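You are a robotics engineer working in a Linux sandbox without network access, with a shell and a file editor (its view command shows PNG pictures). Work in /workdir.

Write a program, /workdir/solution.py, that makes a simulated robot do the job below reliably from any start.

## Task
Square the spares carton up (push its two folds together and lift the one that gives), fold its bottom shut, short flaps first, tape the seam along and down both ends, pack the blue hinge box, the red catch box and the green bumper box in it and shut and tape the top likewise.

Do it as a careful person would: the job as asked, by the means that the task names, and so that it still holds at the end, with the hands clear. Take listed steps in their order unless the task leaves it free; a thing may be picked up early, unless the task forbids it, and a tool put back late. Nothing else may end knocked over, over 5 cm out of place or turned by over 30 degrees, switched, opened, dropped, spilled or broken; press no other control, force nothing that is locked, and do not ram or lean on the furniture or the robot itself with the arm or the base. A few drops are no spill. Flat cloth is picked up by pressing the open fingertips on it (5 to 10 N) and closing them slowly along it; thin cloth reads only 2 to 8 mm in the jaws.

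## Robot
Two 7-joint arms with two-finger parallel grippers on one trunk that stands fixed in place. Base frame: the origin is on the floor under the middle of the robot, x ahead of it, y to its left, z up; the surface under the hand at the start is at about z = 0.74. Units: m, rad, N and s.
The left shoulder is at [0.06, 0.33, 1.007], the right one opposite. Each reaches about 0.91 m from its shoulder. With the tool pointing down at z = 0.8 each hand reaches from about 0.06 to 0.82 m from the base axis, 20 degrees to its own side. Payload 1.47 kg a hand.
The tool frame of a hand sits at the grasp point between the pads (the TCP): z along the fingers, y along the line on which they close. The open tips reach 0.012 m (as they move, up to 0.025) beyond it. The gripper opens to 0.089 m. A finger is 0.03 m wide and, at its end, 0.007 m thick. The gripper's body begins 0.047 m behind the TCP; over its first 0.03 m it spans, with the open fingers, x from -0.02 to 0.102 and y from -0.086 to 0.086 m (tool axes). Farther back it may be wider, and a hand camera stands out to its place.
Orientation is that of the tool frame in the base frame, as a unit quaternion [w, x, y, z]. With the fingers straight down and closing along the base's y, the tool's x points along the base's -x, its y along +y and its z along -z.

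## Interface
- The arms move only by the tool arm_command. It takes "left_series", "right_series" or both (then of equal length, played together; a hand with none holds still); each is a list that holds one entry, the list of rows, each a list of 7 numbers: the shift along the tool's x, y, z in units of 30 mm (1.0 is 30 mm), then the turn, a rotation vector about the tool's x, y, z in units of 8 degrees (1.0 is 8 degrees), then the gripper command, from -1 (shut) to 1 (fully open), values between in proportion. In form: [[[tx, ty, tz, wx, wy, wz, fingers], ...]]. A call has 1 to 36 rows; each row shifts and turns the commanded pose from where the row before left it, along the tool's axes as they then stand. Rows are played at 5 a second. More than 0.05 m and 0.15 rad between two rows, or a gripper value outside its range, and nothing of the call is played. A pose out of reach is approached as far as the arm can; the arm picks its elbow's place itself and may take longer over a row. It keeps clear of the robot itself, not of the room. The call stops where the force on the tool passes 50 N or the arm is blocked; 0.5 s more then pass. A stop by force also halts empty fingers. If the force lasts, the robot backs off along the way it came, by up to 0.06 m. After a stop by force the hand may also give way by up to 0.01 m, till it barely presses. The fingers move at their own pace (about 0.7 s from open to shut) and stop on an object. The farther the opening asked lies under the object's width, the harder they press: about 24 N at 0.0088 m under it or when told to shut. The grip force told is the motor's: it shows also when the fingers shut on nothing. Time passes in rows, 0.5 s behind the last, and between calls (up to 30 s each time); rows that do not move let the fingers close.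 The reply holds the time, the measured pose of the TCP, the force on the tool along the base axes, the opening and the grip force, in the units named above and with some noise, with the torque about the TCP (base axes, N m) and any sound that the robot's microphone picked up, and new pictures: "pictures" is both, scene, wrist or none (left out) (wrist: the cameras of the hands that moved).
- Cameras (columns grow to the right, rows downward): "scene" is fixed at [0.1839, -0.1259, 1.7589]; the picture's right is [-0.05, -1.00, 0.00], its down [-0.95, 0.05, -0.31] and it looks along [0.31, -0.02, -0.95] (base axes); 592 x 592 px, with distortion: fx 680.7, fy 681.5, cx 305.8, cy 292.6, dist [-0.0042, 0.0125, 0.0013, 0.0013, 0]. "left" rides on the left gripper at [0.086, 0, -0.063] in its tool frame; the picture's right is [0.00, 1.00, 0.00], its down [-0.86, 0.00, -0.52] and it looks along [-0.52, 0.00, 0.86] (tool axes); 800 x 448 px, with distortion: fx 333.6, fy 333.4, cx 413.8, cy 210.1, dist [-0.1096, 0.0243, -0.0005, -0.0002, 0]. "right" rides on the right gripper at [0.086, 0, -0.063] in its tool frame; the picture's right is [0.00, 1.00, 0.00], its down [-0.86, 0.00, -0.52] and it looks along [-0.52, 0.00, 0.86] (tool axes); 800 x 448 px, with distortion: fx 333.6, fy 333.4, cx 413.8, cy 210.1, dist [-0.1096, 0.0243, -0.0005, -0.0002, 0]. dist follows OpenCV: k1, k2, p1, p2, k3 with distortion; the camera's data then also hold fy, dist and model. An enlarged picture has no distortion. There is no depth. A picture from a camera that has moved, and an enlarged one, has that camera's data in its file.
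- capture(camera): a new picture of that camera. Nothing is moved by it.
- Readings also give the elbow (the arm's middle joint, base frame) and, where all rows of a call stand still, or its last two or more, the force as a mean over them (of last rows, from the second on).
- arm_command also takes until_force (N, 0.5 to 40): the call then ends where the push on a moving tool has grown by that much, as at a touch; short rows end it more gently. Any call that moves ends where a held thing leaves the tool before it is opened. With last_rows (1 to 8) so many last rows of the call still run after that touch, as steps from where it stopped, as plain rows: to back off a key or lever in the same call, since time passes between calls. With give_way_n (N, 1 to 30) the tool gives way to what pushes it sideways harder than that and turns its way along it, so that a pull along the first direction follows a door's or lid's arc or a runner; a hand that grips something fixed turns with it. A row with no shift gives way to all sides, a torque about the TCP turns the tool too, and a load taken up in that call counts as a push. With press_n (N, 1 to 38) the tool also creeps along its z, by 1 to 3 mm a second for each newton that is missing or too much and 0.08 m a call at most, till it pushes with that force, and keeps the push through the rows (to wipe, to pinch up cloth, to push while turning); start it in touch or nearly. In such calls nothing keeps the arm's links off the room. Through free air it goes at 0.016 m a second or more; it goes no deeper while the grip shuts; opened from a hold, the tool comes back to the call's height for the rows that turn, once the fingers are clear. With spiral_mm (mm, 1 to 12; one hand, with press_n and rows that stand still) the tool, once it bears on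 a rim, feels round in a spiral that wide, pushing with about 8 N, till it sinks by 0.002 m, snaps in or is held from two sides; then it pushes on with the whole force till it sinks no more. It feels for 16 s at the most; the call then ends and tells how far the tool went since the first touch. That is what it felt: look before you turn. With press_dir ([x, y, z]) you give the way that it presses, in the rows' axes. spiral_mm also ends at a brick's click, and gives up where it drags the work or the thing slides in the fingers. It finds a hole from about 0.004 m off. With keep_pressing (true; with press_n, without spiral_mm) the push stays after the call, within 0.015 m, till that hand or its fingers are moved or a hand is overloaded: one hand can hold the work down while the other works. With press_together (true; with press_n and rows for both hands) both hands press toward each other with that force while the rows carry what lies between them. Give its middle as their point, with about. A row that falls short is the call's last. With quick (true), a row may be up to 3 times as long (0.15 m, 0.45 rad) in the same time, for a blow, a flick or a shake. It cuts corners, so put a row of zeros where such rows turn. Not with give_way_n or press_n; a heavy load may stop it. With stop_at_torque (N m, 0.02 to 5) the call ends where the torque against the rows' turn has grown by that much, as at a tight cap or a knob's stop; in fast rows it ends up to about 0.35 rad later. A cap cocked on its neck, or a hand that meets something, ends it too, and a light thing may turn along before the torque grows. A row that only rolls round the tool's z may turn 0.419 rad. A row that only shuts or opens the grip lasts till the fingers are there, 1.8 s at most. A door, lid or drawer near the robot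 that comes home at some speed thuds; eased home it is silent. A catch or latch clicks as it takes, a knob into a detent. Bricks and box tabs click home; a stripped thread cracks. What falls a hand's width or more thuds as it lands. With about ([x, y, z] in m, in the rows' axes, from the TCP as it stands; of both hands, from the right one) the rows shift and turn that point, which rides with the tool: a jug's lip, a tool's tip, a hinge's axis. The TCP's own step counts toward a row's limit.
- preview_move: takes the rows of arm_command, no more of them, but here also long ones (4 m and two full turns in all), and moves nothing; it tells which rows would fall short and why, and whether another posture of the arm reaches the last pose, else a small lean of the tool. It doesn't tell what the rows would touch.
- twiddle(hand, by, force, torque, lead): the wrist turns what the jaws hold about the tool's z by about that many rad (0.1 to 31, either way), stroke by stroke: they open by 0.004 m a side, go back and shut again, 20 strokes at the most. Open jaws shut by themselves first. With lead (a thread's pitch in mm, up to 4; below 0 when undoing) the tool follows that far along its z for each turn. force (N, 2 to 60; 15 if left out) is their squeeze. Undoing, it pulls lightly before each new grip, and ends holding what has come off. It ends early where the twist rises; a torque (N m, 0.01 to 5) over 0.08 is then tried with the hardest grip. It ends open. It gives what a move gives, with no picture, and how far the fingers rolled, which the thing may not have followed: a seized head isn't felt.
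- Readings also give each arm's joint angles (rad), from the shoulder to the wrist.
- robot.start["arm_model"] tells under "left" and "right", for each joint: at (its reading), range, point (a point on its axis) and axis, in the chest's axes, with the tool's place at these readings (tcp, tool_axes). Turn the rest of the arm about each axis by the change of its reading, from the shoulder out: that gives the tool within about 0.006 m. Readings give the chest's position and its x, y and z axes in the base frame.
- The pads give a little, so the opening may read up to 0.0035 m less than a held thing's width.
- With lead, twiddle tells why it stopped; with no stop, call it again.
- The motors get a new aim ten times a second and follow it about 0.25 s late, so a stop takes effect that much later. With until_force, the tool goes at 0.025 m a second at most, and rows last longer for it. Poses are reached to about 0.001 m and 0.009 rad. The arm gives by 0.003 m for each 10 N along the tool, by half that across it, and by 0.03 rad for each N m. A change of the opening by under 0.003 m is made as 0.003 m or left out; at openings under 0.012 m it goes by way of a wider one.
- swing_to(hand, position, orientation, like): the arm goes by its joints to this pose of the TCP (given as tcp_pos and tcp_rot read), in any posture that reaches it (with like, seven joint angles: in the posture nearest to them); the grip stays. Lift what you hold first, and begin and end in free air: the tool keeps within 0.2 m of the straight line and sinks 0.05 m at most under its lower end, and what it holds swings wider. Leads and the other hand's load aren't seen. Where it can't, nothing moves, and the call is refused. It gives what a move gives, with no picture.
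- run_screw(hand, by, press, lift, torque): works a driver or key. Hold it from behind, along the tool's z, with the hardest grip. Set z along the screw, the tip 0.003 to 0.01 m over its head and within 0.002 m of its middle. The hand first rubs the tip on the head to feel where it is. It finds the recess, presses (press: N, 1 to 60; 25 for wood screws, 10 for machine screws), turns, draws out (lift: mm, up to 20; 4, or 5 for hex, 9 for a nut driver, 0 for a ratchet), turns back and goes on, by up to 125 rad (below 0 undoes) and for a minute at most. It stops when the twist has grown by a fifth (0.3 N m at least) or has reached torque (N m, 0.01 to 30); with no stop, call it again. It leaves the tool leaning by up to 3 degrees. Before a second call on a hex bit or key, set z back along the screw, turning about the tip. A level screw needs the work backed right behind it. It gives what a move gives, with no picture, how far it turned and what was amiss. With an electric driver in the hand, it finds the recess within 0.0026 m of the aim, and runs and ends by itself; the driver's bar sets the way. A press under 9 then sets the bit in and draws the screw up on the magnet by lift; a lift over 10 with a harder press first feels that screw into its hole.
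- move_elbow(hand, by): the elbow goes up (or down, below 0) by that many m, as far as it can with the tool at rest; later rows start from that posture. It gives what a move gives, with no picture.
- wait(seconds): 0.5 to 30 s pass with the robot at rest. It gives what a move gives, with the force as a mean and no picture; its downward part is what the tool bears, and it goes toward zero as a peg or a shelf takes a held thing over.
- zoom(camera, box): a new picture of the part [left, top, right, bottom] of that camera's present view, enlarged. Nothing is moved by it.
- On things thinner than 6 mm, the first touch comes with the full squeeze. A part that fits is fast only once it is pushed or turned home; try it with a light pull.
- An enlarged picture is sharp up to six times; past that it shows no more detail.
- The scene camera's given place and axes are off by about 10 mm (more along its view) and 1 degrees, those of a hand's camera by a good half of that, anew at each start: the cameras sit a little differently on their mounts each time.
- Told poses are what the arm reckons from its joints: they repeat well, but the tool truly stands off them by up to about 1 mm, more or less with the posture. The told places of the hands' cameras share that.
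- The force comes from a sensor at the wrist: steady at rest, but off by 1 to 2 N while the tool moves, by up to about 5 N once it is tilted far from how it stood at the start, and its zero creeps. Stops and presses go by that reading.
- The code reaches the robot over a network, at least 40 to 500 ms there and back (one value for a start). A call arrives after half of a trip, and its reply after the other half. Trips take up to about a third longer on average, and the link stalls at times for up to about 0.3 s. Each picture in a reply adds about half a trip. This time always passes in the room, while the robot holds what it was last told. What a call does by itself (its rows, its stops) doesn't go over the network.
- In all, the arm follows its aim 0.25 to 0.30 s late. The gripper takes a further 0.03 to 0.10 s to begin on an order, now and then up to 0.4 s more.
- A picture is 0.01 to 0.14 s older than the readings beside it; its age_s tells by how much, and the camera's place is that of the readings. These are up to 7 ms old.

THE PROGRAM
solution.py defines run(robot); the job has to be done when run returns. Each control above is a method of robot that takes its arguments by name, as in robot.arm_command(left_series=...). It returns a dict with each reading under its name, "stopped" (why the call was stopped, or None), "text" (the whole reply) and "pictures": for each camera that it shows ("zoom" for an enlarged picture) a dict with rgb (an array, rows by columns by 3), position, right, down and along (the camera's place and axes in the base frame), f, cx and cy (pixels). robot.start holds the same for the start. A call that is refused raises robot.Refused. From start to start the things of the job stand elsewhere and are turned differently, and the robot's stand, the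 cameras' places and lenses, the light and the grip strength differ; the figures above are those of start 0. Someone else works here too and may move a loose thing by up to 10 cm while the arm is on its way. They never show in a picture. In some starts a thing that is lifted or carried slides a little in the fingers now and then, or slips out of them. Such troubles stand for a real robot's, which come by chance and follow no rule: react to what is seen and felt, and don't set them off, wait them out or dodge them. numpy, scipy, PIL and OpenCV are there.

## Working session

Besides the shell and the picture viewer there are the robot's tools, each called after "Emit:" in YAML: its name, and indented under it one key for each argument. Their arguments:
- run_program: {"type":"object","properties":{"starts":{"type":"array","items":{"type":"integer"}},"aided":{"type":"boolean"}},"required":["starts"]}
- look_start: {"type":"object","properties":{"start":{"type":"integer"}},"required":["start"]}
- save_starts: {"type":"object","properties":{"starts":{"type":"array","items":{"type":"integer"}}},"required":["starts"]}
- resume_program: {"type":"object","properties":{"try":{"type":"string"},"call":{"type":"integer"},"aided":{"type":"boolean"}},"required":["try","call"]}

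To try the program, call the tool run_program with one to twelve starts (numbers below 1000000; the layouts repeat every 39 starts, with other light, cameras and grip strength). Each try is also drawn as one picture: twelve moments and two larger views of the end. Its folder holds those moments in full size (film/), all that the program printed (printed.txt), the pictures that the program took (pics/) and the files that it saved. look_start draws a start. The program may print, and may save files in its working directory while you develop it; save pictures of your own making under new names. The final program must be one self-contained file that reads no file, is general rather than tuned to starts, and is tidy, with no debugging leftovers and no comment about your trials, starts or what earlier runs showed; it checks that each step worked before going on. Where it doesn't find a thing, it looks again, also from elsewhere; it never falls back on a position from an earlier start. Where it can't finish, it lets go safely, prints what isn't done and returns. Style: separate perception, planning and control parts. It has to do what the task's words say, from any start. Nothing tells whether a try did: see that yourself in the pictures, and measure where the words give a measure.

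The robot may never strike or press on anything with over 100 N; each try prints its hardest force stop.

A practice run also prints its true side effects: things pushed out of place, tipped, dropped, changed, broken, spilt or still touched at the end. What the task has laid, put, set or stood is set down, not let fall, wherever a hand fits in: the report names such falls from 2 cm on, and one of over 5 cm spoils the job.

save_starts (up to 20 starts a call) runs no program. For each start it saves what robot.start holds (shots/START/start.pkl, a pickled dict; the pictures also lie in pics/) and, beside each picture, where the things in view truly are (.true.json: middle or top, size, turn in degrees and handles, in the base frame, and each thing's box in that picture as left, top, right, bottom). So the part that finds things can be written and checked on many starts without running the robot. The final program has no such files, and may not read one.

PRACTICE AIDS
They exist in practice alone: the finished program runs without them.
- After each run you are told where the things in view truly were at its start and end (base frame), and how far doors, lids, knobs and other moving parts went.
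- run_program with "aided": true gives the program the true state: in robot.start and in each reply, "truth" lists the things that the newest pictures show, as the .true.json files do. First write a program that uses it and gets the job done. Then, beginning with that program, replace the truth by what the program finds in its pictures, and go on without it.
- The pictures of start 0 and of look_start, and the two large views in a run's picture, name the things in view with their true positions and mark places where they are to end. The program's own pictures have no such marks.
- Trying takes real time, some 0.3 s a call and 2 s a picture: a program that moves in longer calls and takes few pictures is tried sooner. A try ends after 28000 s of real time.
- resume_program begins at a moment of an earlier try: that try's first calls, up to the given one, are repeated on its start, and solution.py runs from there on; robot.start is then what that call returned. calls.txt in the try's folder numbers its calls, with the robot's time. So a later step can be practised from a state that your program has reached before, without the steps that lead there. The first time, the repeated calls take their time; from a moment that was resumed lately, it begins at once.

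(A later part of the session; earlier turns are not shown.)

```bash
cd /workdir; cat prog/p2_planning.py
```

```text
# ======================================================================================
# Planning: the arms' kinematics
# ======================================================================================

USUAL_POSTURE = np.array([0.0, 0.3, 0.0, 1.6, 0.0, 1.2, 0.0])


class ArmModel:
    """Tells which poses an arm reaches, and which way round its wrist has to turn to get there."""

    def __init__(self, start, hand):
        data = start["arm_model"][hand]
        origin, chest = np.array(start["chest position"]), np.array(start["chest axes"])
        self.zero = np.array(data["at"])
        self.low, self.high = np.array(data["range"]).T
        self.low[5] = -0.35  # the arm does not follow a line on which its wrist would flip over
        self.points = origin + np.array(data["point"]) @ chest
        self.axes = np.array([unit(axis) for axis in data["axis"]]) @ chest
        x, _, z = np.array(data["tool_axes"]) @ chest
        self.tool = Pose(origin + np.array(data["tcp"]) @ chest, frame(z, x))
        self.shoulder = self.points[0]

    def chain(self, joints):
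        """The tool's pose, and a point on each joint's axis and that axis."""
        turn, shift = np.eye(3), np.zeros(3)
        points, axes = np.empty((7, 3)), np.empty((7, 3))
        for i, angle in enumerate(joints - self.zero):
            points[i], axes[i] = turn @ self.points[i] + shift, turn @ self.axes[i]
            step = rotation(axes[i] * angle)
            turn, shift = step @ turn, step @ (shift - points[i]) + points[i]
        return Pose(turn @ self.tool.p + shift, turn @ self.tool.R), points, axes

    def solve(self, goal, joints, rounds=50):
        """The joint angles for `goal` that are found from `joints`, elbow high, and the error that is left."""
        for i in range(rounds):
            tool, points, axes = self.chain(joints)
            error = np.r_[goal.p - tool.p, 0.3 * rotation_vector(goal.R @ tool.R.T)]
            jacobian = np.vstack([np.cross(axes, tool.p - points).T, 0.3 * axes.T])
            inverse = jacobian.T @ np.linalg.inv(jacobian @ jacobian.T + 1e-4 * np.eye(6))
            step = inverse @ error * min(1.0, 0.1 / (norm(error) + 1e-9))
            if i < 0.7 * rounds:
                wish = np.maximum(0, self.low + 0.4 - joints) - np.maximum(0, joints - self.high + 0.4)
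                wish[:3] += 0.5 * np.cross(axes[:3], points[3] - points[:3])[:, 2]
                step += wish - inverse @ jacobian @ wish
            joints = np.clip(joints + step * min(1.0, 0.4 / (abs(step).max() + 1e-9)), self.low, self.high)
        return joints, norm(error)

    def posture(self, goal, near=USUAL_POSTURE):
        """The best joint angles for `goal` near the given ones, and the error that is left."""
        def cost(solution):
            joints, error = solution
            leeway = min(0.3, (joints - self.low).min(), (self.high - joints).min())
            return 1000 * error + abs(joints - near) @ [1, 1, 1, 1, 0.7, 0.5, 0.2] - 5 * leeway
        return min((self.solve(goal, np.r_[near[:4], np.clip(near[4] + roll, -3, 3), near[5], twist])
                    for roll in (0, 1.5, -1.5) for twist in (-2, 0, 2)), key=cost)

    def reaches(self, goal, leeway=0.025):
        """Whether `goal` is in reach, with some length of arm and some turn of the joints to spare."""
        joints, error = self.posture(goal.moved(unit(goal.p - self.shoulder) * leeway))
        return error < 1e-3 and min((joints - self.low).min(), (self.high - joints).min()) > 0.15

    def reaches_easily(self, goal):
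        """Whether it reaches `goal` with its wrist well bent, where a short move needs no wide turn of a joint."""
        joints, _ = self.posture(goal)
        return joints[5] > 0.3 and abs(joints[4]) < 2.0 and self.reaches(goal)

    def follows(self, path):
        """Whether the arm gets down to the first pose, and from each to the next, without a change of posture."""
        joints, _ = self.posture(path[0])
        for pose in [path[0].moved(Z * HOVER)] + path:
            joints, error = self.solve(pose, joints)
            if error > 1e-3 or min((joints - self.low).min(), (self.high - joints).min()) < 0.15:
                return False
        return True

    def within_reach(self, goal):
        """`goal`, drawn in toward the shoulder if the arm is too short for it."""
        inward = unit((self.shoulder - goal.p) * [1, 1, 0])
        while norm(goal.backed(0.2).p - self.shoulder) > 0.62 and not self.reaches(goal, 0.01):
            goal = goal.moved(inward * 0.03)
        return goal

    def transit(self, start, goal, joints, goal_joints):
        """Rows along the straight line to `goal`, turned as the joints would turn the tool; or None."""
        count = 2
        while count < 100:
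            rows = [Pose(start.p + (goal.p - start.p) * s, self.chain(joints + (goal_joints - joints) * s)[0].R, goal.gap)
                    for s in np.arange(1, count) / count] + [goal]
            turns = [norm(rotation_vector(a.R.T @ b.R)) for a, b in zip([start] + rows, rows)]
            if norm(goal.p - start.p) / count < 0.045 and max(turns) < 0.14:
                return rows
            count += 1 + count // 6
        return None


def is_contorted(joints, planned):
    """Whether the wrist has gone round the other way than planned, or the shoulder has wound itself up."""
    return abs(joints[4] - planned[4]) > 2.5 or abs(joints[0] - joints[2]) > 2.6


# ======================================================================================
# Planning: where the work is done, and where to look from
# ======================================================================================

# The carton's places: at each of them both arms reach all that they have to do there.
FOR_SQUARING = Carton(LYING, np.array([0.525, -0.03]), rad(-109), FLAT_CORNER)
FOR_TURNING = Carton(LYING, np.array([0.50, -0.06]), rad(-102))
FOR_TAPING = Carton(BOTTOM_UP, np.array([0.44, -0.18]), rad(-127))
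HOVER = 0.10  # the height above a grasp from which the hand takes a last look
LOOK_BEARING = {"left": rad(75), "right": rad(-60)}
ASIDE = {"left": Pose(np.array([0.34, 0.47, 1.12]), leaning(-X, 0.0), OPEN),
         "right": Pose(np.array([0.40, -0.42, 1.06]), leaning(-X, 0.0), OPEN)}


def look_pose(target, bearing, out, up):
    """The pose whose camera, `out` from the target toward `bearing` and `up` above it, looks at it."""
    axes = leaning(-level(bearing), math.atan2(out, up) - CAMERA_PITCH)
    return Pose(target + level(bearing) * out + Z * up - axes @ CAMERA_PLACE, axes, OPEN)


def looks_at(target, turn=0.0, out=0.27, up=0.33):
    """Poses for both hands to look at something from either side; `turn` brings them round toward the robot."""
    target = np.clip(target, [0.38, -0.25, TABLE], [0.58, 0.1, 1.0])
    return {hand: look_pose(target, LOOK_BEARING[hand] - SIDE[hand] * turn, out, up) for hand in HANDS}


def overviews(ahead):
    """Poses from which the two cameras see the table from above, `ahead` of the robot."""
    return {hand: look_pose(on_table([ahead, y]), 0.0, 0.0, 0.48) for hand, y in (("left", 0.18), ("right", -0.33))}


# ======================================================================================
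# Planning: the carton
# ======================================================================================

SQUEEZE_GAP, CLAMP_GAP, STRADDLE_GAP = 0.05, 0.06, 0.065
CLAMP_SLOPE = rad(35)


def next_slide(carton):
    """The flat carton after one more slide toward the place for squaring; a wide turn takes two."""
    turn = wrap(FOR_SQUARING.heading - carton.heading)
    heading = carton.heading + (turn if abs(turn) < rad(60) else turn / 2)
    return replace(FOR_SQUARING, xy=(FOR_SQUARING.middle - level(heading) * WIDTH / 2)[:2], heading=heading)


def drag_path(carton, goal):
    """Each hand's waypoints for sliding the carton to `goal`, pressed flat under its shut fingertips."""
    carton = replace(carton, corner=FLAT_CORNER)
    turn = wrap(goal.heading - carton.heading)
    skew = -pi / 2 - turn / 2 - carton.heading  # keeps the hands side by side all the way
    spread = 1 / max(abs(cos(skew)) / 0.14, abs(sin(skew)) / 0.10)
    stages = [(carton.middle, carton.heading)]
    stages += [(goal.middle, carton.heading + turn * s) for s in np.linspace(0, 1, 2 + int(abs(turn) / rad(10)))]
    paths = {}
    for hand in HANDS:
        axes = leaning(level(SIDE[hand] * rad(25)), rad(22), level(-SIDE[hand] * rad(20)))
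        paths[hand] = [fingertips_at(middle + level(heading + skew) * SIDE[hand] * spread + Z * 0.012, axes, SHUT)
                       for middle, heading in stages]
    return paths


def at_fold(carton, hand, lean, distance=0.0):
    """The hand behind its fold of the lying carton, the heels of its fingertips on the table.

    The lean sets how high the leading edges of the fingertips are.
    """
    inward = -SIDE[hand] * carton.along
    fold = on_table(carton.xy) - inward * (LENGTH / 2 + (WIDTH if hand == "right" else 0.0))
    edge = fold - inward * distance + Z * 2 * FINGER_HALF_WIDTH * sin(lean)
    return fingertips_at(edge, leaning(inward, lean), SQUEEZE_GAP, x=-FINGER_HALF_WIDTH)


def lifted_fold(carton, corner):
    """Where the fold that gives is when the carton has opened to the angle `corner`."""
    return on_table(carton.xy, CARD) + carton.along * (LENGTH / 2 + WIDTH * cos(corner)) + Z * WIDTH * sin(corner)


def lift_path(carton, touching, squeeze, corners):
    """Each hand's waypoints, from the poses where they touch the folds; `squeeze` eases as the carton opens."""
    paths = {hand: [] for hand in HANDS}
    for corner in corners:
        share = np.interp(corner, np.radians([4, 7, 10, 15, 25, 40]), [1.0, 0.9, 0.73, 0.45, 0.23, 0.08])
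        below_fold = np.interp(corner, np.radians([25, 50]), [0.0, 0.004])
        rise = lifted_fold(carton, corner) - lifted_fold(carton, FLAT_CORNER) - Z * below_fold
        paths["left"].append(touching["left"].moved(carton.along * squeeze * share))
        paths["right"].append(touching["right"].moved(rise - carton.along * squeeze * share))
    return paths


def backstop(carton, corner):
    """The left hand at the foot of its end wall, leaning back so that the wall can come over."""
    lean, lift = rad(44), 0.002
    height = 2 * FINGER_HALF_WIDTH * sin(lean) + lift - CARD
    inward = min(0.019, (height * cos(corner) - CARD) / sin(corner))
    return at_fold(carton, "left", lean, -inward).moved(Z * lift)


def straddle(carton, corner, pressing):
    """The right hand astride the lifted fold: one finger behind the end wall, the other over the upper wall."""
    lean = rad(25)
    axes = leaning(-carton.along, lean, carton.across)
    depth = STRADDLE_GAP * sin(lean) + pressing
    tip = (lifted_fold(carton, corner) + (carton.along + Z) * CARD
           - Z * depth - carton.along * depth * min(math.tan(lean), 1 / math.tan(corner)))
    return fingertips_at(tip, axes, STRADDLE_GAP, y=math.copysign(STRADDLE_GAP / 2, axes[:, 1] @ carton.along))


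def on_folds(carton, corner):
    """Both hands as they push the lying carton over; as it gets stiffer, the right one keeps it from rearing up."""
    pressing = np.interp(corner, np.radians([35, 65]), [-0.005, 0.003])
    return {"left": backstop(carton, corner), "right": straddle(carton, corner, pressing)}


def clamp(middle, heading, roll, spread=0.0):
    """Both hands with their fingertips on the end walls, or `spread` away; they turn the carton by `roll`."""
    up = Z * cos(roll) + level(heading + pi / 2) * sin(roll)
    poses = {}
    for hand in HANDS:
        outward = SIDE[hand] * level(heading)
        axes = frame(-outward * cos(CLAMP_SLOPE) - up * sin(CLAMP_SLOPE), -up)
        poses[hand] = fingertips_at(middle + outward * (LENGTH / 2 + CARD + spread), axes, CLAMP_GAP,
                                    x=-FINGER_HALF_WIDTH)
    return poses


def next_carry(carton, stance):
    """The carton after one more carry on its way to stand for taping, and the angles between which the hands roll."""
    same, swapped = carton.flaps, np.roll(carton.flaps, 4)
    if carton.stance == stance:
        return replace(FOR_TAPING, stance=stance, flaps=same), np.radians([15, 15])
    if carton.stance == BOTTOM_UP:
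        return replace(FOR_TURNING, flaps=swapped), np.radians([20, -70])
    if stance == BOTTOM_UP:
        return replace(FOR_TAPING, flaps=swapped), np.radians([-68, 22])
    return replace(FOR_TURNING, stance=UPRIGHT, flaps=same), np.radians([45, -45])


def carry_path(carton, goal, rolls, spread):
    """Each hand's waypoints for taking the clamped carton to just above `goal`, rolling from one angle to the other."""
    turn = wrap(goal.heading - carton.heading)
    height = 0.16 if rolls[0] != rolls[1] else carton.middle[2] - TABLE + 0.015
    stages = [clamp(on_table(carton.xy + (goal.xy - carton.xy) * s, height), carton.heading + turn * s,
                    rolls[0] + (rolls[1] - rolls[0]) * s, spread) for s in np.linspace(0, 1, 13)]
    return together(stages + [clamp(goal.middle + Z * 0.008, goal.heading, rolls[1], spread)])


def on_flap(wall, angle, radius, axes, side=1):
    """Shut fingertips on the outer (1) or inner (-1) side of a wall's upper flap, `radius` from the crease."""
    flap = flap_of(wall, angle)
    _, face, way = flap.axes.T
    clear = CARD / 2 + FINGER_HALF_WIDTH * abs(face @ axes[:, 0]) + FINGER_THICKNESS * abs(face @ axes[:, 1])
    return fingertips_at(flap.middle + way * (radius - FLAP / 2) + face * side * clear, axes, SHUT)


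def on_short_flaps(carton, angle):
    walls = {hand: carton.walls()[i] for hand, i in SHORT_FLAPS.items()}
    return {hand: on_flap(wall, angle, 0.052, leaning(-wall.axes[:, 1], rad(20))) for hand, wall in walls.items()}


def on_long_flaps(carton, angle, radius=0.05):
    walls = {hand: carton.walls()[i] for hand, i in LONG_FLAPS.items()}
    return {hand: on_flap(wall, angle, radius, leaning(-wall.axes[:, 1], rad(40), -carton.along))
            for hand, wall in walls.items()}


def inside_long_flaps(carton, angle):
    walls = {hand: carton.walls()[i] for hand, i in LONG_FLAPS.items()}
    return {hand: on_flap(wall, angle, 0.056, leaning(-wall.axes[:, 1], rad(22), -carton.along), side=-1)
            for hand, wall in walls.items()}


def sweep(poses_at, start, end):
    """Each hand's path through the poses that belong to the angles from `start` to `end`."""
    return together([poses_at(angle) for angle in np.linspace(start, end, 2 + int(abs(end - start) / rad(8)))])


def together(stages):
    """Each hand's path through a list of poses for both."""
    return {hand: [stage[hand] for stage in stages] for hand in stages[0]}


def shifted(poses, shift):
    return {hand: pose.moved(shift) for hand, pose in poses.items()}


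def parted(poses, carton, distance):
    """The poses with each hand that much farther out toward its end of the carton."""
    return {hand: pose.moved(SIDE[hand] * carton.along * distance) for hand, pose in poses.items()}


# ======================================================================================
# Planning: the tape gun
# ======================================================================================

# The hand in the gun's axes. It leans so that the handle rests against its body and the gun cannot droop.
GUN_HOLD = Pose(GUN_GRIP, leaning(X, rad(47), X))
GUN_GAP = 0.05


def above_gun(gun):
    return gun.place.then(GUN_HOLD).moved(Z * 0.12).backed(0.03).opened(OPEN)


def gun_overview(gun):
    """A pose from which the right camera sees the whole gun."""
    target = on_table(np.clip(gun.xy, [0.42, -0.55], [0.9, -0.1]))
    return look_pose(target, 0.0, min(0.0, 0.7 - target[0]), 0.36)


def taping_pose(carton, hold, along, up, tilt, across=0.0):
    """The hand's pose with the roller `along` the seam and `up` from its middle; the handle leads by `tilt`."""
    nose = -Z * cos(tilt) - carton.along * sin(tilt)
    axes = frame(carton.across, nose)
    roller = carton.top + carton.along * along + carton.across * across + Z * up
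    return Pose(roller + axes @ (hold.p - GUN_ROLLER), axes @ hold.R)


def carrying_pose(carton):
    """The hand's pose with the gun hanging nose down over the table beside the carton, and higher than that."""
    return taping_pose(carton, GUN_HOLD, 0.05, 0.085, rad(32), 0.14)


# A place with room to turn a gun that has fallen, and how it lies there before it is turned over.
FOR_FLIPPING = Gun.lying(np.array([0.58, -0.48]), pi, UPSIDE_DOWN)


def on_handle(gun, along, turn, lean):
    """The hand on the lying gun's handle; `turn` is from the nose to the way in which its tips lead."""
    ahead = level(gun.heading + turn)
    return Pose(on_table(gun.place.apply(GUN_GRIP * Y + X * along), 0.032), leaning(ahead, lean, ahead))


def rescue_paths(gun, home):
    """Waypoints for a hand on the handle of the fallen gun that bring it nearer to lying at home; the best first."""
    if gun.is_at(FOR_FLIPPING, 0.03, rad(15)):  # end over end, swivelling between the pads
        yield [on_handle(gun, -0.13, pi, rad(lean)).moved(level(gun.heading) * toward_nose + Z * up)
               for toward_nose, up, lean in ((0.0, 0.0, 10), (0.02, 0.12, 10), (0.06, 0.24, 10), (0.10, 0.31, 10),
                                             (0.12, 0.32, 65), (0.14, 0.25, 60), (0.20, 0.17, 50), (0.245, 0.08, 45),
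                                             (0.26, 0.003, 40))]
    turn = wrap((home if gun.stance == RIGHT_WAY_UP else FOR_FLIPPING).heading - gun.heading)
    xy = home.xy if gun.stance == RIGHT_WAY_UP and abs(turn) < rad(45) else FOR_FLIPPING.xy
    for share, lean, way in itertools.product((1.0, 0.5, 0.25), np.radians([10, 30]), (0.0, pi)):
        stages = [gun] + [Gun.lying(xy, gun.heading + turn * share * s, gun.stance) for s in np.linspace(0, 1, 9)]
        start, *slide = [on_handle(stage, GUN_HANDLE.middle[0], way, lean) for stage in stages]
        tipped = Pose(start.p + Z * 0.012, rotation(-level(gun.heading) * rad(50)) @ start.R)
        yield [start] + ([tipped] if gun.stance == ON_EDGE else slide)


# ======================================================================================
# Planning: the boxes
# ======================================================================================

PACKING_DEPTH, MOVING_DEPTH = 0.013, 0.024  # how far below a box's top the fingertips go
PACKING_LEAN = rad(9)  # keeps the camera clear of the carton's side
FINGER_ROOM = 0.008
LEAST_MARGIN, GOOD_MARGIN = 0.055, 0.09  # from the middle of a box to the table's edge
# Where the left hand comes low over the table as it squares and turns the carton.
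LEFT_HAND_ROOM = Box("card", np.array([0.555, 0.15]), 0.0, (0.185, 0.22, 0.1))
# Where the boxes go along the carton, in turn, and how far the hand rolls to keep its knuckles off the end wall.
SLOTS = [(-0.060, rad(22)), (0.062, rad(-22)), (0.002, 0.0)]


@dataclass(frozen=True)
class Grasp:
    """A way to take a box: the hand, the turn of its camera from the box's length, its lean and its depth."""
    hand: str
    turn: float
    lean: float
    depth: float

    def width(self, box):
        return box.size[1 if abs(sin(self.turn)) < 0.5 else 0]

    def pose(self, box):
        ahead = level(box.heading + self.turn)
        height = max(box.size[2] - self.depth, 0.006 + FINGER_HALF_WIDTH * sin(self.lean))
        tips = on_table(box.xy, height) + ahead * 0.012 * sin(self.lean)
        pose = fingertips_at(tips, leaning(ahead, self.lean, ahead), self.width(box))
        return pose.opened(min(self.width(box) + 2 * FINGER_ROOM, OPEN))


def distance_to_box(point, box):
    offset = abs(rotation(Z * box.heading)[:2, :2].T @ (point[:2] - box.xy))
    return norm(np.maximum(offset - np.array(box.size[:2]) / 2, 0))


def room_taken(carton):
    """The upright carton with its long flaps splayed, as a box to keep the hands away from."""
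    return Box("card", carton.xy, carton.heading, (LENGTH + 0.02, WIDTH + 1.8 * FLAP, LONG_WALL + FLAP))


def hand_clearance(pose, obstacles):
    """How near the hand's body comes to the obstacles on its way down to `pose`."""
    return min((distance_to_box(point, obstacle) for point in pose.apply(HAND_OUTLINE) for obstacle in obstacles
                if point[2] < TABLE + obstacle.size[2] + 0.015), default=1.0)


def grasp_clearance(grasp, box, obstacles):
    """How near the open fingers and the hand's body come to the obstacles."""
    pose = grasp.pose(box)
    ahead = level(box.heading + grasp.turn)
    corners = [on_table(box.xy) + pose.R[:, 1] * side * (pose.gap / 2 + 0.02) + ahead * x
               for side in (-1, 1) for x in (FINGER_HALF_WIDTH, 0.0, -FINGER_HALF_WIDTH - 0.03 * sin(grasp.lean))]
    return min([hand_clearance(pose, obstacles)]
               + [distance_to_box(corner, obstacle) for corner in corners for obstacle in obstacles])


def choose_grasp(box, obstacles, models, hands, turns, leans, depth):
    """The most upright grasp that is in reach and has room, or None. A box that stands on end has none."""
    def awkwardness(grasp):
        outward = unit(on_table(box.xy) - on_table(models[grasp.hand].shoulder))
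        return grasp.lean + 0.1 * hands.index(grasp.hand) - 0.1 * level(box.heading + grasp.turn) @ outward
    grasps = [Grasp(*way, depth) for way in itertools.product(hands, turns, leans) if box.size[2] < box.size[0]]
    for grasp in sorted(grasps, key=awkwardness):
        if grasp.width(box) < OPEN - 0.01 and grasp_clearance(grasp, box, obstacles) > 0.003 and all(
                models[grasp.hand].reaches(grasp.pose(box).moved(Z * up)) for up in (0.0, HOVER)):
            return grasp
    return None


def packing_grasp(box, obstacles, models):
    return choose_grasp(box, obstacles, models, ("left",), (0.0, pi), [PACKING_LEAN], PACKING_DEPTH)


def moving_grasp(box, obstacles, models):
    turns, leans = np.radians([0, 180, 90, -90]), np.radians([10, 25, 40, 52])
    return choose_grasp(box, obstacles, models, HANDS, turns, leans, MOVING_DEPTH)


def distance_between(a, b):
    return min(distance_to_box(corner, q) for p, q in ((a, b), (b, a)) for corner in p.blocks()[0].corners())


def in_the_way(box, carton, spare=0.0):
    """Whether the box lies where the carton is still to be slid, squared or turned, or the left hand works at it."""
    goal = FOR_SQUARING
    start = replace(carton, corner=FLAT_CORNER).middle if carton.stance == LYING else goal.middle
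    outlines = [Box("card", (start + (goal.middle - start) * s)[:2], carton.heading, FLAT_SIZE)
                for s in np.linspace(0.2, 1, 9)]
    room = min(distance_to_box(goal.middle, box) - 0.218, distance_between(box, LEFT_HAND_ROOM) - 0.001,
               *(distance_between(box, outline) - 0.02 for outline in outlines))
    return carton.stance != UPRIGHT and room < spare


def hems_in(other, box, grasp):
    """Whether `other` is in the way of this grasp of the box."""
    return grasp is not None and grasp_clearance(grasp, box, [other]) < 0.004


def parking_places(box, grasp, obstacles, edges):
    """The box at each free place beside the work; first those that are near, and far from the edges and each other."""
    def cost(xy):
        crowding = sum(max(0.0, 0.115 - norm(xy - other.xy)) for other in obstacles)
        return norm(xy - box.xy) - 2 * xy[1] + 8 * (max(0.0, GOOD_MARGIN - edges.margin(xy)) + crowding)
    spots = [xy for xy in grid((0.32, 0.74), (0.11, 0.32), 0.015) if edges.margin(xy) > LEAST_MARGIN]
    places = (replace(box, xy=xy, heading=ahead - grasp.turn)
              for xy in sorted(spots, key=cost) for ahead in np.radians([10, 55, 100]))
    return (place for place in places if grasp_clearance(grasp, place, obstacles) > 0.01
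            and all(min(distance_between(place, other), distance_to_box(place.xy, other)) > 0.02 for other in obstacles))


def pull_path(box, obstacles, edges, models):
    """A hand, where its shut fingertips press on the box and where they draw it to; they lean as little as they can."""
    def toward(xy):
        return unit(on_table(xy) - on_table(box.xy))
    away = [-toward(obstacle.xy) for obstacle in obstacles]
    ways = [toward([0.52, min(0.22, edges.left - 0.12)])] + away
    hands = sorted(HANDS, key=lambda hand: norm(models[hand].shoulder[:2] - box.xy))
    for distance, way, hand in itertools.product((0.15, 0.07), ways, hands):
        for back, lean in itertools.product([toward(models[hand].shoulder)] + away, range(10, 61, 10)):
            start = fingertips_at(on_table(box.xy, box.size[2]) - back * 0.004, leaning(-back, rad(lean), -back), SHUT,
                                  x=-FINGER_HALF_WIDTH)
            path = [start.moved(way * gone) for gone in np.linspace(0, distance, 4)]
            if (edges.margin(box.xy + way[:2] * distance) > LEAST_MARGIN
                    and all(hand_clearance(pose, obstacles) > 0.003 for pose in path)
                    and models[hand].reaches(path[0]) and models[hand].reaches(path[-1])):
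                return hand, path[0], path[-1]
    raise Failure(f"the {box.colour} box lies out of reach")


def packing_path(carton, grasp, box, slot):
    """The hand's poses above the carton, and when the box that it holds meets the carton's floor."""
    along, roll = slot
    placed = replace(box, xy=carton.xy + carton.along[:2] * along, heading=carton.heading + pi / 2 - grasp.turn)
    pose = grasp.pose(placed).moved(Z * 2 * CARD)
    edge = on_table(placed.xy, 2 * CARD) + carton.along * math.copysign(box.size[1] / 2, roll)
    turn = rotation(carton.across * roll)
    pose = Pose(edge + turn @ (pose.p - edge), turn @ pose.R)
    return pose.moved(Z * 0.19 + carton.along * 0.03 * np.sign(roll)), pose


def spreading_pose(carton):
    """Shut fingertips between the two boxes at the carton's ends."""
    tips = on_table(carton.xy, 0.021) + carton.along * SLOTS[2][0]
    return fingertips_at(tips, leaning(carton.across, PACKING_LEAN, carton.across), SHUT)
```

```bash
cd /workdir; cat prog/p3_control.py
```

```text
# ======================================================================================
# Control
# ======================================================================================

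ROW_SECONDS, ROW_SHIFT, ROW_TURN, MOST_ROWS = 0.2, 0.03, rad(8), 36
TOUCHED, BLOCKED, TOO_FAR, DROPPED = "met something", "was blocked", "could not reach", "lost what it held"


class Arms:
    """Moves the two hands along paths given in the base frame, and keeps the latest readings."""

    def __init__(self, robot):
        self.robot = robot
        self.readings = dict(robot.start)
        self.models = {hand: ArmModel(robot.start, hand) for hand in HANDS}
        self.aim = {hand: self.pose(hand) for hand in HANDS}
        self.loads = {}  # the width of what a hand holds

    # ---- readings

    def _note(self, reply):
        self.readings.update(reply)
        return reply

    def pose(self, hand):
        w, x, y, z = self.readings[hand + "_tcp_rot"]
        return Pose(np.array(self.readings[hand + "_tcp_pos"]), Rotation.from_quat([x, y, z, w]).as_matrix(),
                    min(self.readings[hand + "_finger_gap"], OPEN))

    def forces(self):
        return {hand: np.array(self.readings[hand + "_ft_force"]) for hand in HANDS}

    def joints(self, hand):
        return np.array(self.readings[hand + "_joint angles"])

    def picture(self, hand):
        return self._note(self.robot.capture(camera=hand))["pictures"][hand]

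    def wait(self, seconds):
        self._note(self.robot.wait(seconds=seconds))

    # ---- playing rows

    def _settle(self, *hands):
        """Takes the measured poses as the commanded ones, as the robot does after a stop."""
        for hand in hands:
            self.aim[hand] = self.pose(hand).opened(self.aim[hand].gap)

    def _rows(self, hand, poses):
        rows = []
        for pose in poses:
            last = self.aim[hand]
            self.aim[hand] = pose = pose.opened(last.gap if pose.gap is None else pose.gap)
            shift = last.R.T @ (pose.p - last.p) / ROW_SHIFT
            turn = rotation_vector(last.R.T @ pose.R) / ROW_TURN
            rows.append([*shift.tolist(), *turn.tolist(), float(np.clip(2 * pose.gap / OPEN - 1, -1, 1))])
        return rows

    def _lost_a_load(self):
        before = len(self.loads)
        self.loads = {hand: width for hand, width in self.loads.items() if self.pose(hand).gap > width / 2}
        return len(self.loads) < before

    def _play(self, paths, **options):
        """Plays one pose a row. Returns None, or why it ended early."""
        row, count = 0, len(next(iter(paths.values())))
        while row < count:
            series = {hand + "_series": [self._rows(hand, path[row:row + MOST_ROWS])] for hand, path in paths.items()}
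            reply = self._note(self.robot.arm_command(pictures="none", **series, **options))
            stopped, too_far = reply["stopped"], "out of reach" in reply["text"]
            self._settle(*(HANDS if stopped else paths if too_far else ()))
            if self._lost_a_load():
                return DROPPED
            if not stopped:
                if too_far:
                    return TOO_FAR
                row += MOST_ROWS
            elif "left the tool" in stopped:  # also told when fingers merely cease to press on something
                row += max(int(re.search(r"row (\d+)", stopped).group(1)) - 1, 0)
            else:
                return TOUCHED if "as much as was asked" in stopped else BLOCKED
        return None

    # ---- moves

    def attempt(self, paths, speed=0.15, spin=0.6, hold=1, **options):
        """Goes through each hand's waypoints, the hands in step. Returns None, or why it ended early."""
        paths = {hand: path if isinstance(path, list) else [path] for hand, path in paths.items()}
        rows = {hand: [] for hand in paths}
        here = {hand: self.aim[hand] for hand in paths}
        for i in range(max(map(len, paths.values()))):
            there = {hand: path[min(i, len(path) - 1)] for hand, path in paths.items()}
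            turns = {hand: rotation_vector(here[hand].R.T @ there[hand].R) for hand in paths}
            seconds = max(max(norm(there[hand].p - here[hand].p) / speed, norm(turns[hand]) / spin) for hand in paths)
            steps = max(1, math.ceil(seconds / ROW_SECONDS))
            for hand in paths:
                a, b = here[hand], there[hand]
                rows[hand] += [Pose(a.p + (b.p - a.p) * s, a.R @ rotation(turns[hand] * s), b.gap)
                               for s in np.arange(1, steps + 1) / steps]
            here = there
        return self._play({hand: path + path[-1:] * hold for hand, path in rows.items()}, **options)

    def move(self, paths, **options):
        """As `attempt`, for paths that have to be followed to their end."""
        why = self.attempt(paths, **options)
        if why:
            raise Failure(f"a hand {why}")

    def approach(self, paths, force=7.0):
        """Goes slowly along paths that should be free, but are not if something has been moved."""
        self.move(paths, speed=0.025, until_force=force)

    def touch(self, paths, force=3.0, speed=0.025):
        """Goes along the paths until a hand meets something. Tells whether one did."""
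        why = self.attempt(paths, speed=speed, hold=0, until_force=force)
        if why in (TOO_FAR, DROPPED):
            raise Failure(f"a hand {why}")
        return why is not None

    def push(self, wanted, most, free=None, give=0.0006):
        """Shifts the hands in short steps until each pushes as wanted: {hand: [(direction, force), ...]}.

        No hand goes farther than `most`. `free` is what the hands felt before they touched,
        and `give` about how far they yield for each newton.
        """
        free, start = free or self.forces(), dict(self.aim)
        pushes = [(hand, way, force) for hand in wanted for way, force in wanted[hand]]
        slack = np.array([0.8 + 0.06 * force for _, _, force in pushes])
        gains, last = np.full(len(pushes), give), np.zeros(len(pushes))
        for _ in range(20):
            missing = np.array([force + (self.forces()[hand] - free[hand]) @ way for hand, way, force in pushes])
            steps = np.clip(missing * gains, -0.006, 0.006) * (abs(missing) > slack)
            gains[steps * last < 0] /= 3
            last = np.where(steps == 0, last, steps)
            if abs(steps).max() < 0.0003:
                return
            goals = {hand: self.aim[hand] for hand in wanted}
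            for (hand, way, _), step in zip(pushes, steps):
                goals[hand] = goals[hand].moved(way * step)
            if any(norm(goals[hand].p - start[hand].p) > most for hand in wanted):
                break
            self.move(goals, speed=0.03)
        if np.any(missing > 2 * slack):
            raise Failure("a hand found nothing to push on")

    def grip(self, hand, width):
        """Shuts the jaws. Tells whether they hold something of this width."""
        self._play({hand: [self.aim[hand].opened(SHUT)] * 3})
        if abs(self.pose(hand).gap - width) < 0.005:
            self.loads[hand] = width
        return hand in self.loads

    def release(self, hand, gap):
        self.loads.pop(hand, None)
        self._play({hand: [self.aim[hand].opened(gap)] * 3})

    def set_down(self, hand, pose, gap):
        """Lowers what the hand holds from just above `pose` until it stands, and opens the jaws to `gap`."""
        self.touch({hand: pose.moved(-Z * 0.012).opened(None)}, force=2.5, speed=0.015)
        self.release(hand, gap)

    # ---- through free air

    def rise(self, hands, height, speed=0.2):
        """Lifts those of the hands that are lower straight up to `height`, as far as their reach allows."""
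        low = {hand: self.models[hand].within_reach(self.aim[hand].at_height(height))
               for hand in hands if self.aim[hand].p[2] < height - 0.005}
        why = low and self.attempt(low, speed=speed, hold=0)
        if why in (BLOCKED, DROPPED):
            raise Failure(f"a hand {why}")

    def travel(self, goals):
        """Goes straight to the goals, each wrist turning the way round that its joints allow."""
        planned = {hand: self.models[hand].posture(goal, self.joints(hand))[0] for hand, goal in goals.items()}
        paths = {hand: self.models[hand].transit(self.aim[hand], goal, self.joints(hand), planned[hand])
                 for hand, goal in goals.items()}
        why = TOO_FAR
        if all(paths.values()):
            count = max(map(len, paths.values()))
            why = self._play({hand: path + path[-1:] * (count + 2 - len(path)) for hand, path in paths.items()})
        if why in (BLOCKED, DROPPED):
            raise Failure(f"a hand {why}")
        for hand, goal in goals.items():
            if why:
                self.swing(hand, goal)
            elif hand not in self.loads and is_contorted(self.joints(hand), planned[hand]):
                with suppress(Failure):
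                    self.swing(hand, goal)
            self._settle(hand)

    def go_over(self, goals, height):
        """Rises to `height`, and travels at no less to above the goals."""
        self.rise(goals, height)
        self.travel({hand: self.models[hand].within_reach(goal.at_height(max(goal.p[2], height)))
                     for hand, goal in goals.items()})

    def swing(self, hand, goal):
        """Goes to `goal` by the joints, into the arm's usual posture."""
        x, y, z, w = Rotation.from_matrix(goal.R).as_quat().tolist()
        like, _ = self.models[hand].posture(goal)
        try:
            self._note(self.robot.swing_to(hand=hand, position=goal.p.tolist(), orientation=[w, x, y, z],
                                           like=like.tolist()))
        except self.robot.Refused as refusal:
            raise Failure(f"the {hand} arm found no way ({refusal})") from None
        self._settle(hand)
        self.move({hand: goal})
        self._settle(hand)
```

```bash
cd /workdir; sed -n 1,330p prog/p4_job.py
```

```text
# ======================================================================================
# The job: knowing where things are
# ======================================================================================

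class Scene:
    """Looks at the things on the table, and remembers where they were seen last."""

    def __init__(self, arms):
        self.arms = arms
        self.cameras = {hand: Camera() for hand in HANDS}
        self.carton = self.gun = self.edges = None
        self.boxes = dict.fromkeys(BOX_SIZES)  # those that are not packed yet

    @property
    def safe_height(self):
        """A height at which the hands pass over the carton."""
        if not self.carton or self.carton.corner < rad(15):
            return 0.88
        return {LYING: 0.97, BOTTOM_UP: 1.05, UPRIGHT: 0.99}[self.carton.stance]

    def others(self, colour):
        return [box for box in self.boxes.values() if box.colour != colour]

    def obstacles(self, colour=None):
        """What a hand has to keep clear of: the carton once it stands, and the boxes of any other colour than this."""
        return [room_taken(self.carton)] * (self.carton.stance == UPRIGHT) + (self.others(colour) if colour else [])

    def glance(self, *hands):
        """Pictures from where the hands are."""
        return [View(self.arms.picture(hand), self.cameras[hand], self.arms.pose(hand)) for hand in hands]

    def look(self, poses, hands=HANDS):
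        self.arms.go_over({hand: poses[hand] for hand in hands}, self.safe_height)
        return self.glance(*hands)

    def search(self, name, find, views=(), hands=HANDS, least=0.42):
        """Finds a small thing in the views, or else by looking over the table from one place after another."""
        found = find(views)
        for ahead in (0.62, 0.74, 0.46):
            if found[1] < SURE:
                found = best_of([found, find(self.look(overviews(ahead), hands))])
        if found[1] < least:
            raise Failure(f"the {name} was nowhere to be seen")
        return found[0]

    def survey(self):
        """Finds the flat carton, calibrates the cameras on it, and finds the table's edges, the gun and the boxes."""
        for hand, pose in overviews(0.62).items():
            self.arms.swing(hand, pose)
        views = self.glance(*HANDS)
        for turn in np.radians([0, 15, -15]):
            middle = spot_flat_carton(views)[0].middle
            views += self.look(looks_at(middle, turn))
            views += self.look(looks_at(middle, turn + rad(35), 0.2, 0.24))
            carton, support = find_flat_carton(views, list(self.cameras.values()))
            if support > SURE + 0.1:
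                break
        else:
            raise Failure("the flat carton was nowhere to be seen")
        self.carton = carton
        views = [View(view.picture, view.camera, view.tool) for view in views]  # the fingers' places are known now
        self.edges = find_table_edges(views)
        self.gun = self.search("tape gun", find_gun, views)
        self.see_boxes(views)

    def find_box(self, colour, views):
        """Passes over the gun's red parts, and over what is in the carton."""
        circles = [(part.middle[:2], 0.05) for part in self.gun.blocks()]
        return find_box(views, colour, circles + [(self.carton.xy, 0.088)] * (self.carton.stance == UPRIGHT))

    def see_boxes(self, views):
        """Finds the boxes that are not known to be packed, on the table or else in the carton."""
        for colour in list(self.boxes):
            find = partial(self.find_box, colour)
            if self.carton.stance == UPRIGHT and find(views)[1] < SURE and shows_inside(views, self.carton, colour):
                del self.boxes[colour]
            else:
                self.boxes[colour] = self.search(f"{colour} box", find, views)

    def see_box(self, colour, hand):
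        """Looks at a box from where the hand is. Tells whether it lies about where it was thought to."""
        last, views = self.boxes[colour], self.glance(hand)
        box, support = find_box_again(views[0], last)
        if support < CERTAIN:
            box = self.search(f"{colour} box", lambda views: best_of([(box, support), self.find_box(colour, views)]), views)
        self.boxes[colour] = replace(box, heading=last.heading + wrap(box.heading - last.heading, pi))
        return box.is_at(last, 0.02, rad(15))

    def see_gun(self, pose):
        """Looks at the gun with the right hand at `pose`. Tells whether it lies about where it was thought to."""
        last = self.gun
        self.arms.go_over({"right": pose}, self.safe_height)
        self.arms.move({"right": pose})
        self.gun = self.search("tape gun", find_gun, self.glance("right"), ("right",), least=0.25)
        return self.gun.is_at(last, 0.02, rad(10))

    def see_gun_hold(self, last=GUN_HOLD):
        """The right hand's pose in the axes of the gun that it holds, or None if the gun does not show."""
        hold, support = find_gun_hold(self.glance("right")[0], last)
        return hold if support > SURE else None

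    def see_carton(self, *guesses, hands=HANDS, views=()):
        """Finds the carton, as it was or like one of the guesses, in the views or else from one place after another."""
        guesses = [*guesses, self.carton]
        self.carton = guesses[0]
        found = find_carton(views, guesses) if views else (None, 0.0)
        for turn, out, up in ((0.0, 0.27, 0.33), (rad(35), 0.27, 0.36), (rad(10), 0.2, 0.42)):
            if found[1] < SURE:
                views = self.look(looks_at(self.carton.middle, turn, out, up), hands)
                found = find_carton(views, guesses)
        if found[1] < SURE:
            raise Failure("the carton could not be made out")
        self.carton = found[0]
        return views

    def see_flaps(self, angles, **options):
        """Finds the standing carton, whose upper flaps should be at these angles in degrees now."""
        return self.see_carton(replace(self.carton, flaps=np.r_[np.radians(angles), self.carton.flaps[4:]]), **options)

    def see_tape(self):
        """Tells whether the carton's upper end is shut, with tape along the seam and down both ends."""
        views = self.see_flaps([90, 90, 90, 90])
        views += self.look(looks_at(self.carton.middle, rad(55), 0.27, 0.3), ("right",))
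        taped = max(find_tape(views, self.carton)) < 0.005
        if taped:  # the angles of shut flaps hardly show
            self.carton = replace(self.carton, flaps=np.r_[np.full(4, pi / 2), self.carton.flaps[4:]])
        return taped


# ======================================================================================
# The job: its steps
# ======================================================================================

class Job:
    """The steps. Each starts from what has been seen, checks what it did, and may be run again after a failure."""

    def __init__(self, robot):
        self.arms = Arms(robot)
        self.scene = Scene(self.arms)
        self.gun_home = None
        self.taken_from = {}  # the pose in which a hand gripped the box that it holds

    @property
    def carton(self):
        return self.scene.carton

    def steps(self):
        return [("finding the things", self.scene.survey),
                ("squaring the carton", self.square_carton),
                ("shutting and taping the bottom", partial(self.seal, BOTTOM_UP)),
                ("turning the carton over", partial(self.bring_carton, UPRIGHT)),
                ("packing the boxes", self.pack),
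                ("shutting and taping the top", partial(self.seal, UPRIGHT)),
                ("taking the hands away", partial(self.step_aside, *HANDS))]

    def persist(self, step, tries=4):
        """Runs a step; after a failure lets go, looks at everything anew and runs it again."""
        for tried in range(1, tries + 1):
            try:
                if tried > 1 and self.scene.gun:
                    self.scene.see_boxes(self.scene.see_carton() + self.scene.look(overviews(0.62)))
                return step()
            except Failure:
                self.let_go()
                if tried == tries:
                    raise

    def let_go(self):
        """Lifts the hands clear, and puts what they hold back where it came from."""
        arms = self.arms
        with suppress(Failure):
            arms.rise(HANDS, 1.0, speed=0.06)
        for hand, pose in self.taken_from.items():
            with suppress(Failure):
                if hand in arms.loads:
                    self.put_box(hand, pose)
        self.taken_from.clear()
        with suppress(Failure):
            if self.gun_home:
                self.return_gun()

    def go_over(self, goals):
        self.arms.go_over(goals, self.scene.safe_height)

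    def step_aside(self, *hands):
        away = {hand: ASIDE[hand] for hand in hands if not self.arms.aim[hand].is_near(ASIDE[hand], 0.05, 1.0)}
        if away:
            self.go_over(away)

    # ---- moving boxes

    def hover(self, hand, pose):
        if not self.arms.aim[hand].is_near(pose, 0.02, 0.2):
            self.step_aside(*(other for other in HANDS if other != hand))
            self.go_over({hand: pose.opened(OPEN)})
            self.arms.move({hand: pose.opened(OPEN)})

    def hover_at_box(self, colour, hand, pose):
        """Takes the hand to `pose` above a box. Tells whether the box still lies there."""
        self.hover(hand, pose)
        if not self.scene.see_box(colour, hand):
            return False
        self.hover(hand, pose)  # it may have had to look from elsewhere
        return True

    def pick_box(self, colour, grasp):
        """Takes the box and lifts it. Tells whether that worked."""
        arms, scene, hand = self.arms, self.scene, grasp.hand
        for least_support in (SURE, 0.0):  # if it lay right after all, the last look was dazzled
            if not self.hover_at_box(colour, hand, grasp.pose(scene.boxes[colour]).moved(Z * HOVER)):
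                break
            box = scene.boxes[colour]
            pose = grasp.pose(box)
            arms.move({hand: pose.moved(Z * (grasp.depth + 0.02))})
            if (not arms.touch({hand: [pose, pose]}, force=5.0)
                    and find_box_again(scene.glance(hand)[0], box)[1] >= least_support
                    and arms.grip(hand, grasp.width(box))):
                self.taken_from[hand] = pose
                arms.attempt({hand: arms.aim[hand].moved(Z * 0.05)}, speed=0.1)
                return hand in arms.loads
            arms.release(hand, pose.gap)
            arms.move({hand: [pose.moved(Z * 0.045), pose.moved(Z * HOVER).opened(OPEN)]})
        return False

    def put_box(self, hand, pose):
        """Sets the box that the hand holds down on the table."""
        self.go_over({hand: pose.opened(None)})
        self.arms.move({hand: pose.moved(Z * 0.045).opened(None)})
        self.arms.set_down(hand, pose, pose.gap)
        self.arms.move({hand: [pose.moved(Z * 0.045), pose.moved(Z * HOVER).opened(OPEN)]})

    def free_grasp(self, box):
        """How the box would be taken if the other boxes were not there."""
        return moving_grasp(box, self.scene.obstacles(), self.arms.models)

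    def find_parking(self, box, grasp):
        """The box where the hand can put it, where it hinders nothing and from where it can be packed; or None."""
        scene, models = self.scene, self.arms.models
        obstacles = scene.obstacles(box.colour)
        waiting = [(other, self.free_grasp(other)) for other in scene.others(box.colour)]
        for place in parking_places(box, grasp, obstacles, scene.edges):
            if (not in_the_way(place, self.carton, 0.007) and not any(hems_in(place, *entry) for entry in waiting)
                    and all(models[grasp.hand].reaches_easily(grasp.pose(place).moved(Z * up)) for up in (0.0, HOVER))
                    and packing_grasp(place, obstacles, models)):
                return place
        return None

    def park_box(self, colour):
        """Tries to move a box to a free place beside the work. Tells whether there was a way to try."""
        box = self.scene.boxes[colour]
        grasp = moving_grasp(box, self.scene.obstacles(colour), self.arms.models)
        place = grasp and self.find_parking(box, grasp)
        if place and self.pick_box(colour, grasp):
            self.put_box(grasp.hand, grasp.pose(place))
            self.scene.boxes[colour] = place
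            self.scene.see_box(colour, grasp.hand)
        return bool(place)

    def pull_box(self, colour):
        """Draws a box that cannot be gripped where it lies along under the fingertips; one on end falls flat."""
        arms, scene = self.arms, self.scene
        hand, start, end = pull_path(scene.boxes[colour], scene.obstacles(), scene.edges, arms.models)
        expected = scene.boxes[colour].xy
        if self.hover_at_box(colour, hand, start.moved(Z * 0.06).backed(0.05)):
            start, end = (pose.moved(np.r_[scene.boxes[colour].xy - expected, 0]) for pose in (start, end))
            arms.move({hand: [start.moved(Z * 0.03), start.moved(Z * 0.004)]}, speed=0.06)
            arms.push({hand: [(-Z, 6.0)]}, most=0.025)
            arms.move({hand: end.moved(arms.aim[hand].p - start.p)}, speed=0.06)
            arms.move({hand: [end.moved(Z * 0.03), end.moved(Z * 0.06).backed(0.05).opened(OPEN)]})
            scene.see_box(colour, hand)

    def park_boxes(self, is_due):
        """Parks the boxes for which `is_due` holds, as far as there is room; one that hems them in may go first."""
        scene = self.scene
        for _ in range(10):
            due = sorted(filter(is_due, scene.boxes.values()), key=lambda box: box.xy[0])
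            grasps = [self.free_grasp(box) for box in due]
            stuck = [box for box, grasp in zip(due, grasps) if not grasp]
            neighbours = [other for box, grasp in zip(due, grasps) for other in scene.others(box.colour)
                          if hems_in(other, box, grasp)]
            if stuck:
                self.pull_box(stuck[0].colour)
            elif not any(self.park_box(box.colour) for box in due + neighbours):
                return
            if self.arms.aim["right"].p[1] > 0:
                self.step_aside("right")

    def is_unhandy(self, box):
        return not packing_grasp(box, self.scene.obstacles(box.colour), self.arms.models)

    # ---- squaring

    def square_carton(self):
        for _ in range(12):
            if self.carton.corner > rad(76):
                return
            self.park_boxes(lambda box: in_the_way(box, self.carton))
            flat = self.carton.corner < rad(15)
            if not self.carton.is_at(FOR_SQUARING, 0.025 if flat else 0.045, rad(7 if flat else 10)):
                self.slide_carton(next_slide(self.carton))
            elif flat:
                self.park_boxes(lambda box: in_the_way(box, self.carton) or self.is_unhandy(box))
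                self.lift_fold()
            else:
                self.bend_past_square()
        raise Failure("the carton did not come square")

    def slide_carton(self, goal):
        arms, carton = self.arms, self.carton
        paths = drag_path(carton, goal)
        starts = {hand: path[0] for hand, path in paths.items()}
        self.go_over(starts)
        arms.move(shifted(starts, Z * (0.04 + WIDTH * sin(carton.corner))))
        free = arms.forces()
        arms.approach(shifted(starts, Z * 0.006), force=12.0)
        arms.push({hand: [(-Z, 9.0)] for hand in HANDS}, most=0.03, free=free)
        arms.move({hand: [pose.at_height(arms.aim[hand].p[2]) for pose in path] for hand, path in paths.items()},
                  speed=0.08)
        self.scene.see_carton(replace(goal, corner=carton.corner))

    def lift_fold(self):
        """Pushes the two folds together and lifts the one that gives."""
        arms, carton = self.arms, self.carton
        starts = {"left": at_fold(carton, "left", rad(8), 0.012), "right": at_fold(carton, "right", rad(17), 0.012)}
        self.go_over(starts)
        arms.move(shifted(starts, Z * 0.045))
        arms.approach(shifted(starts, Z * 0.003))
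        free = arms.forces()
```

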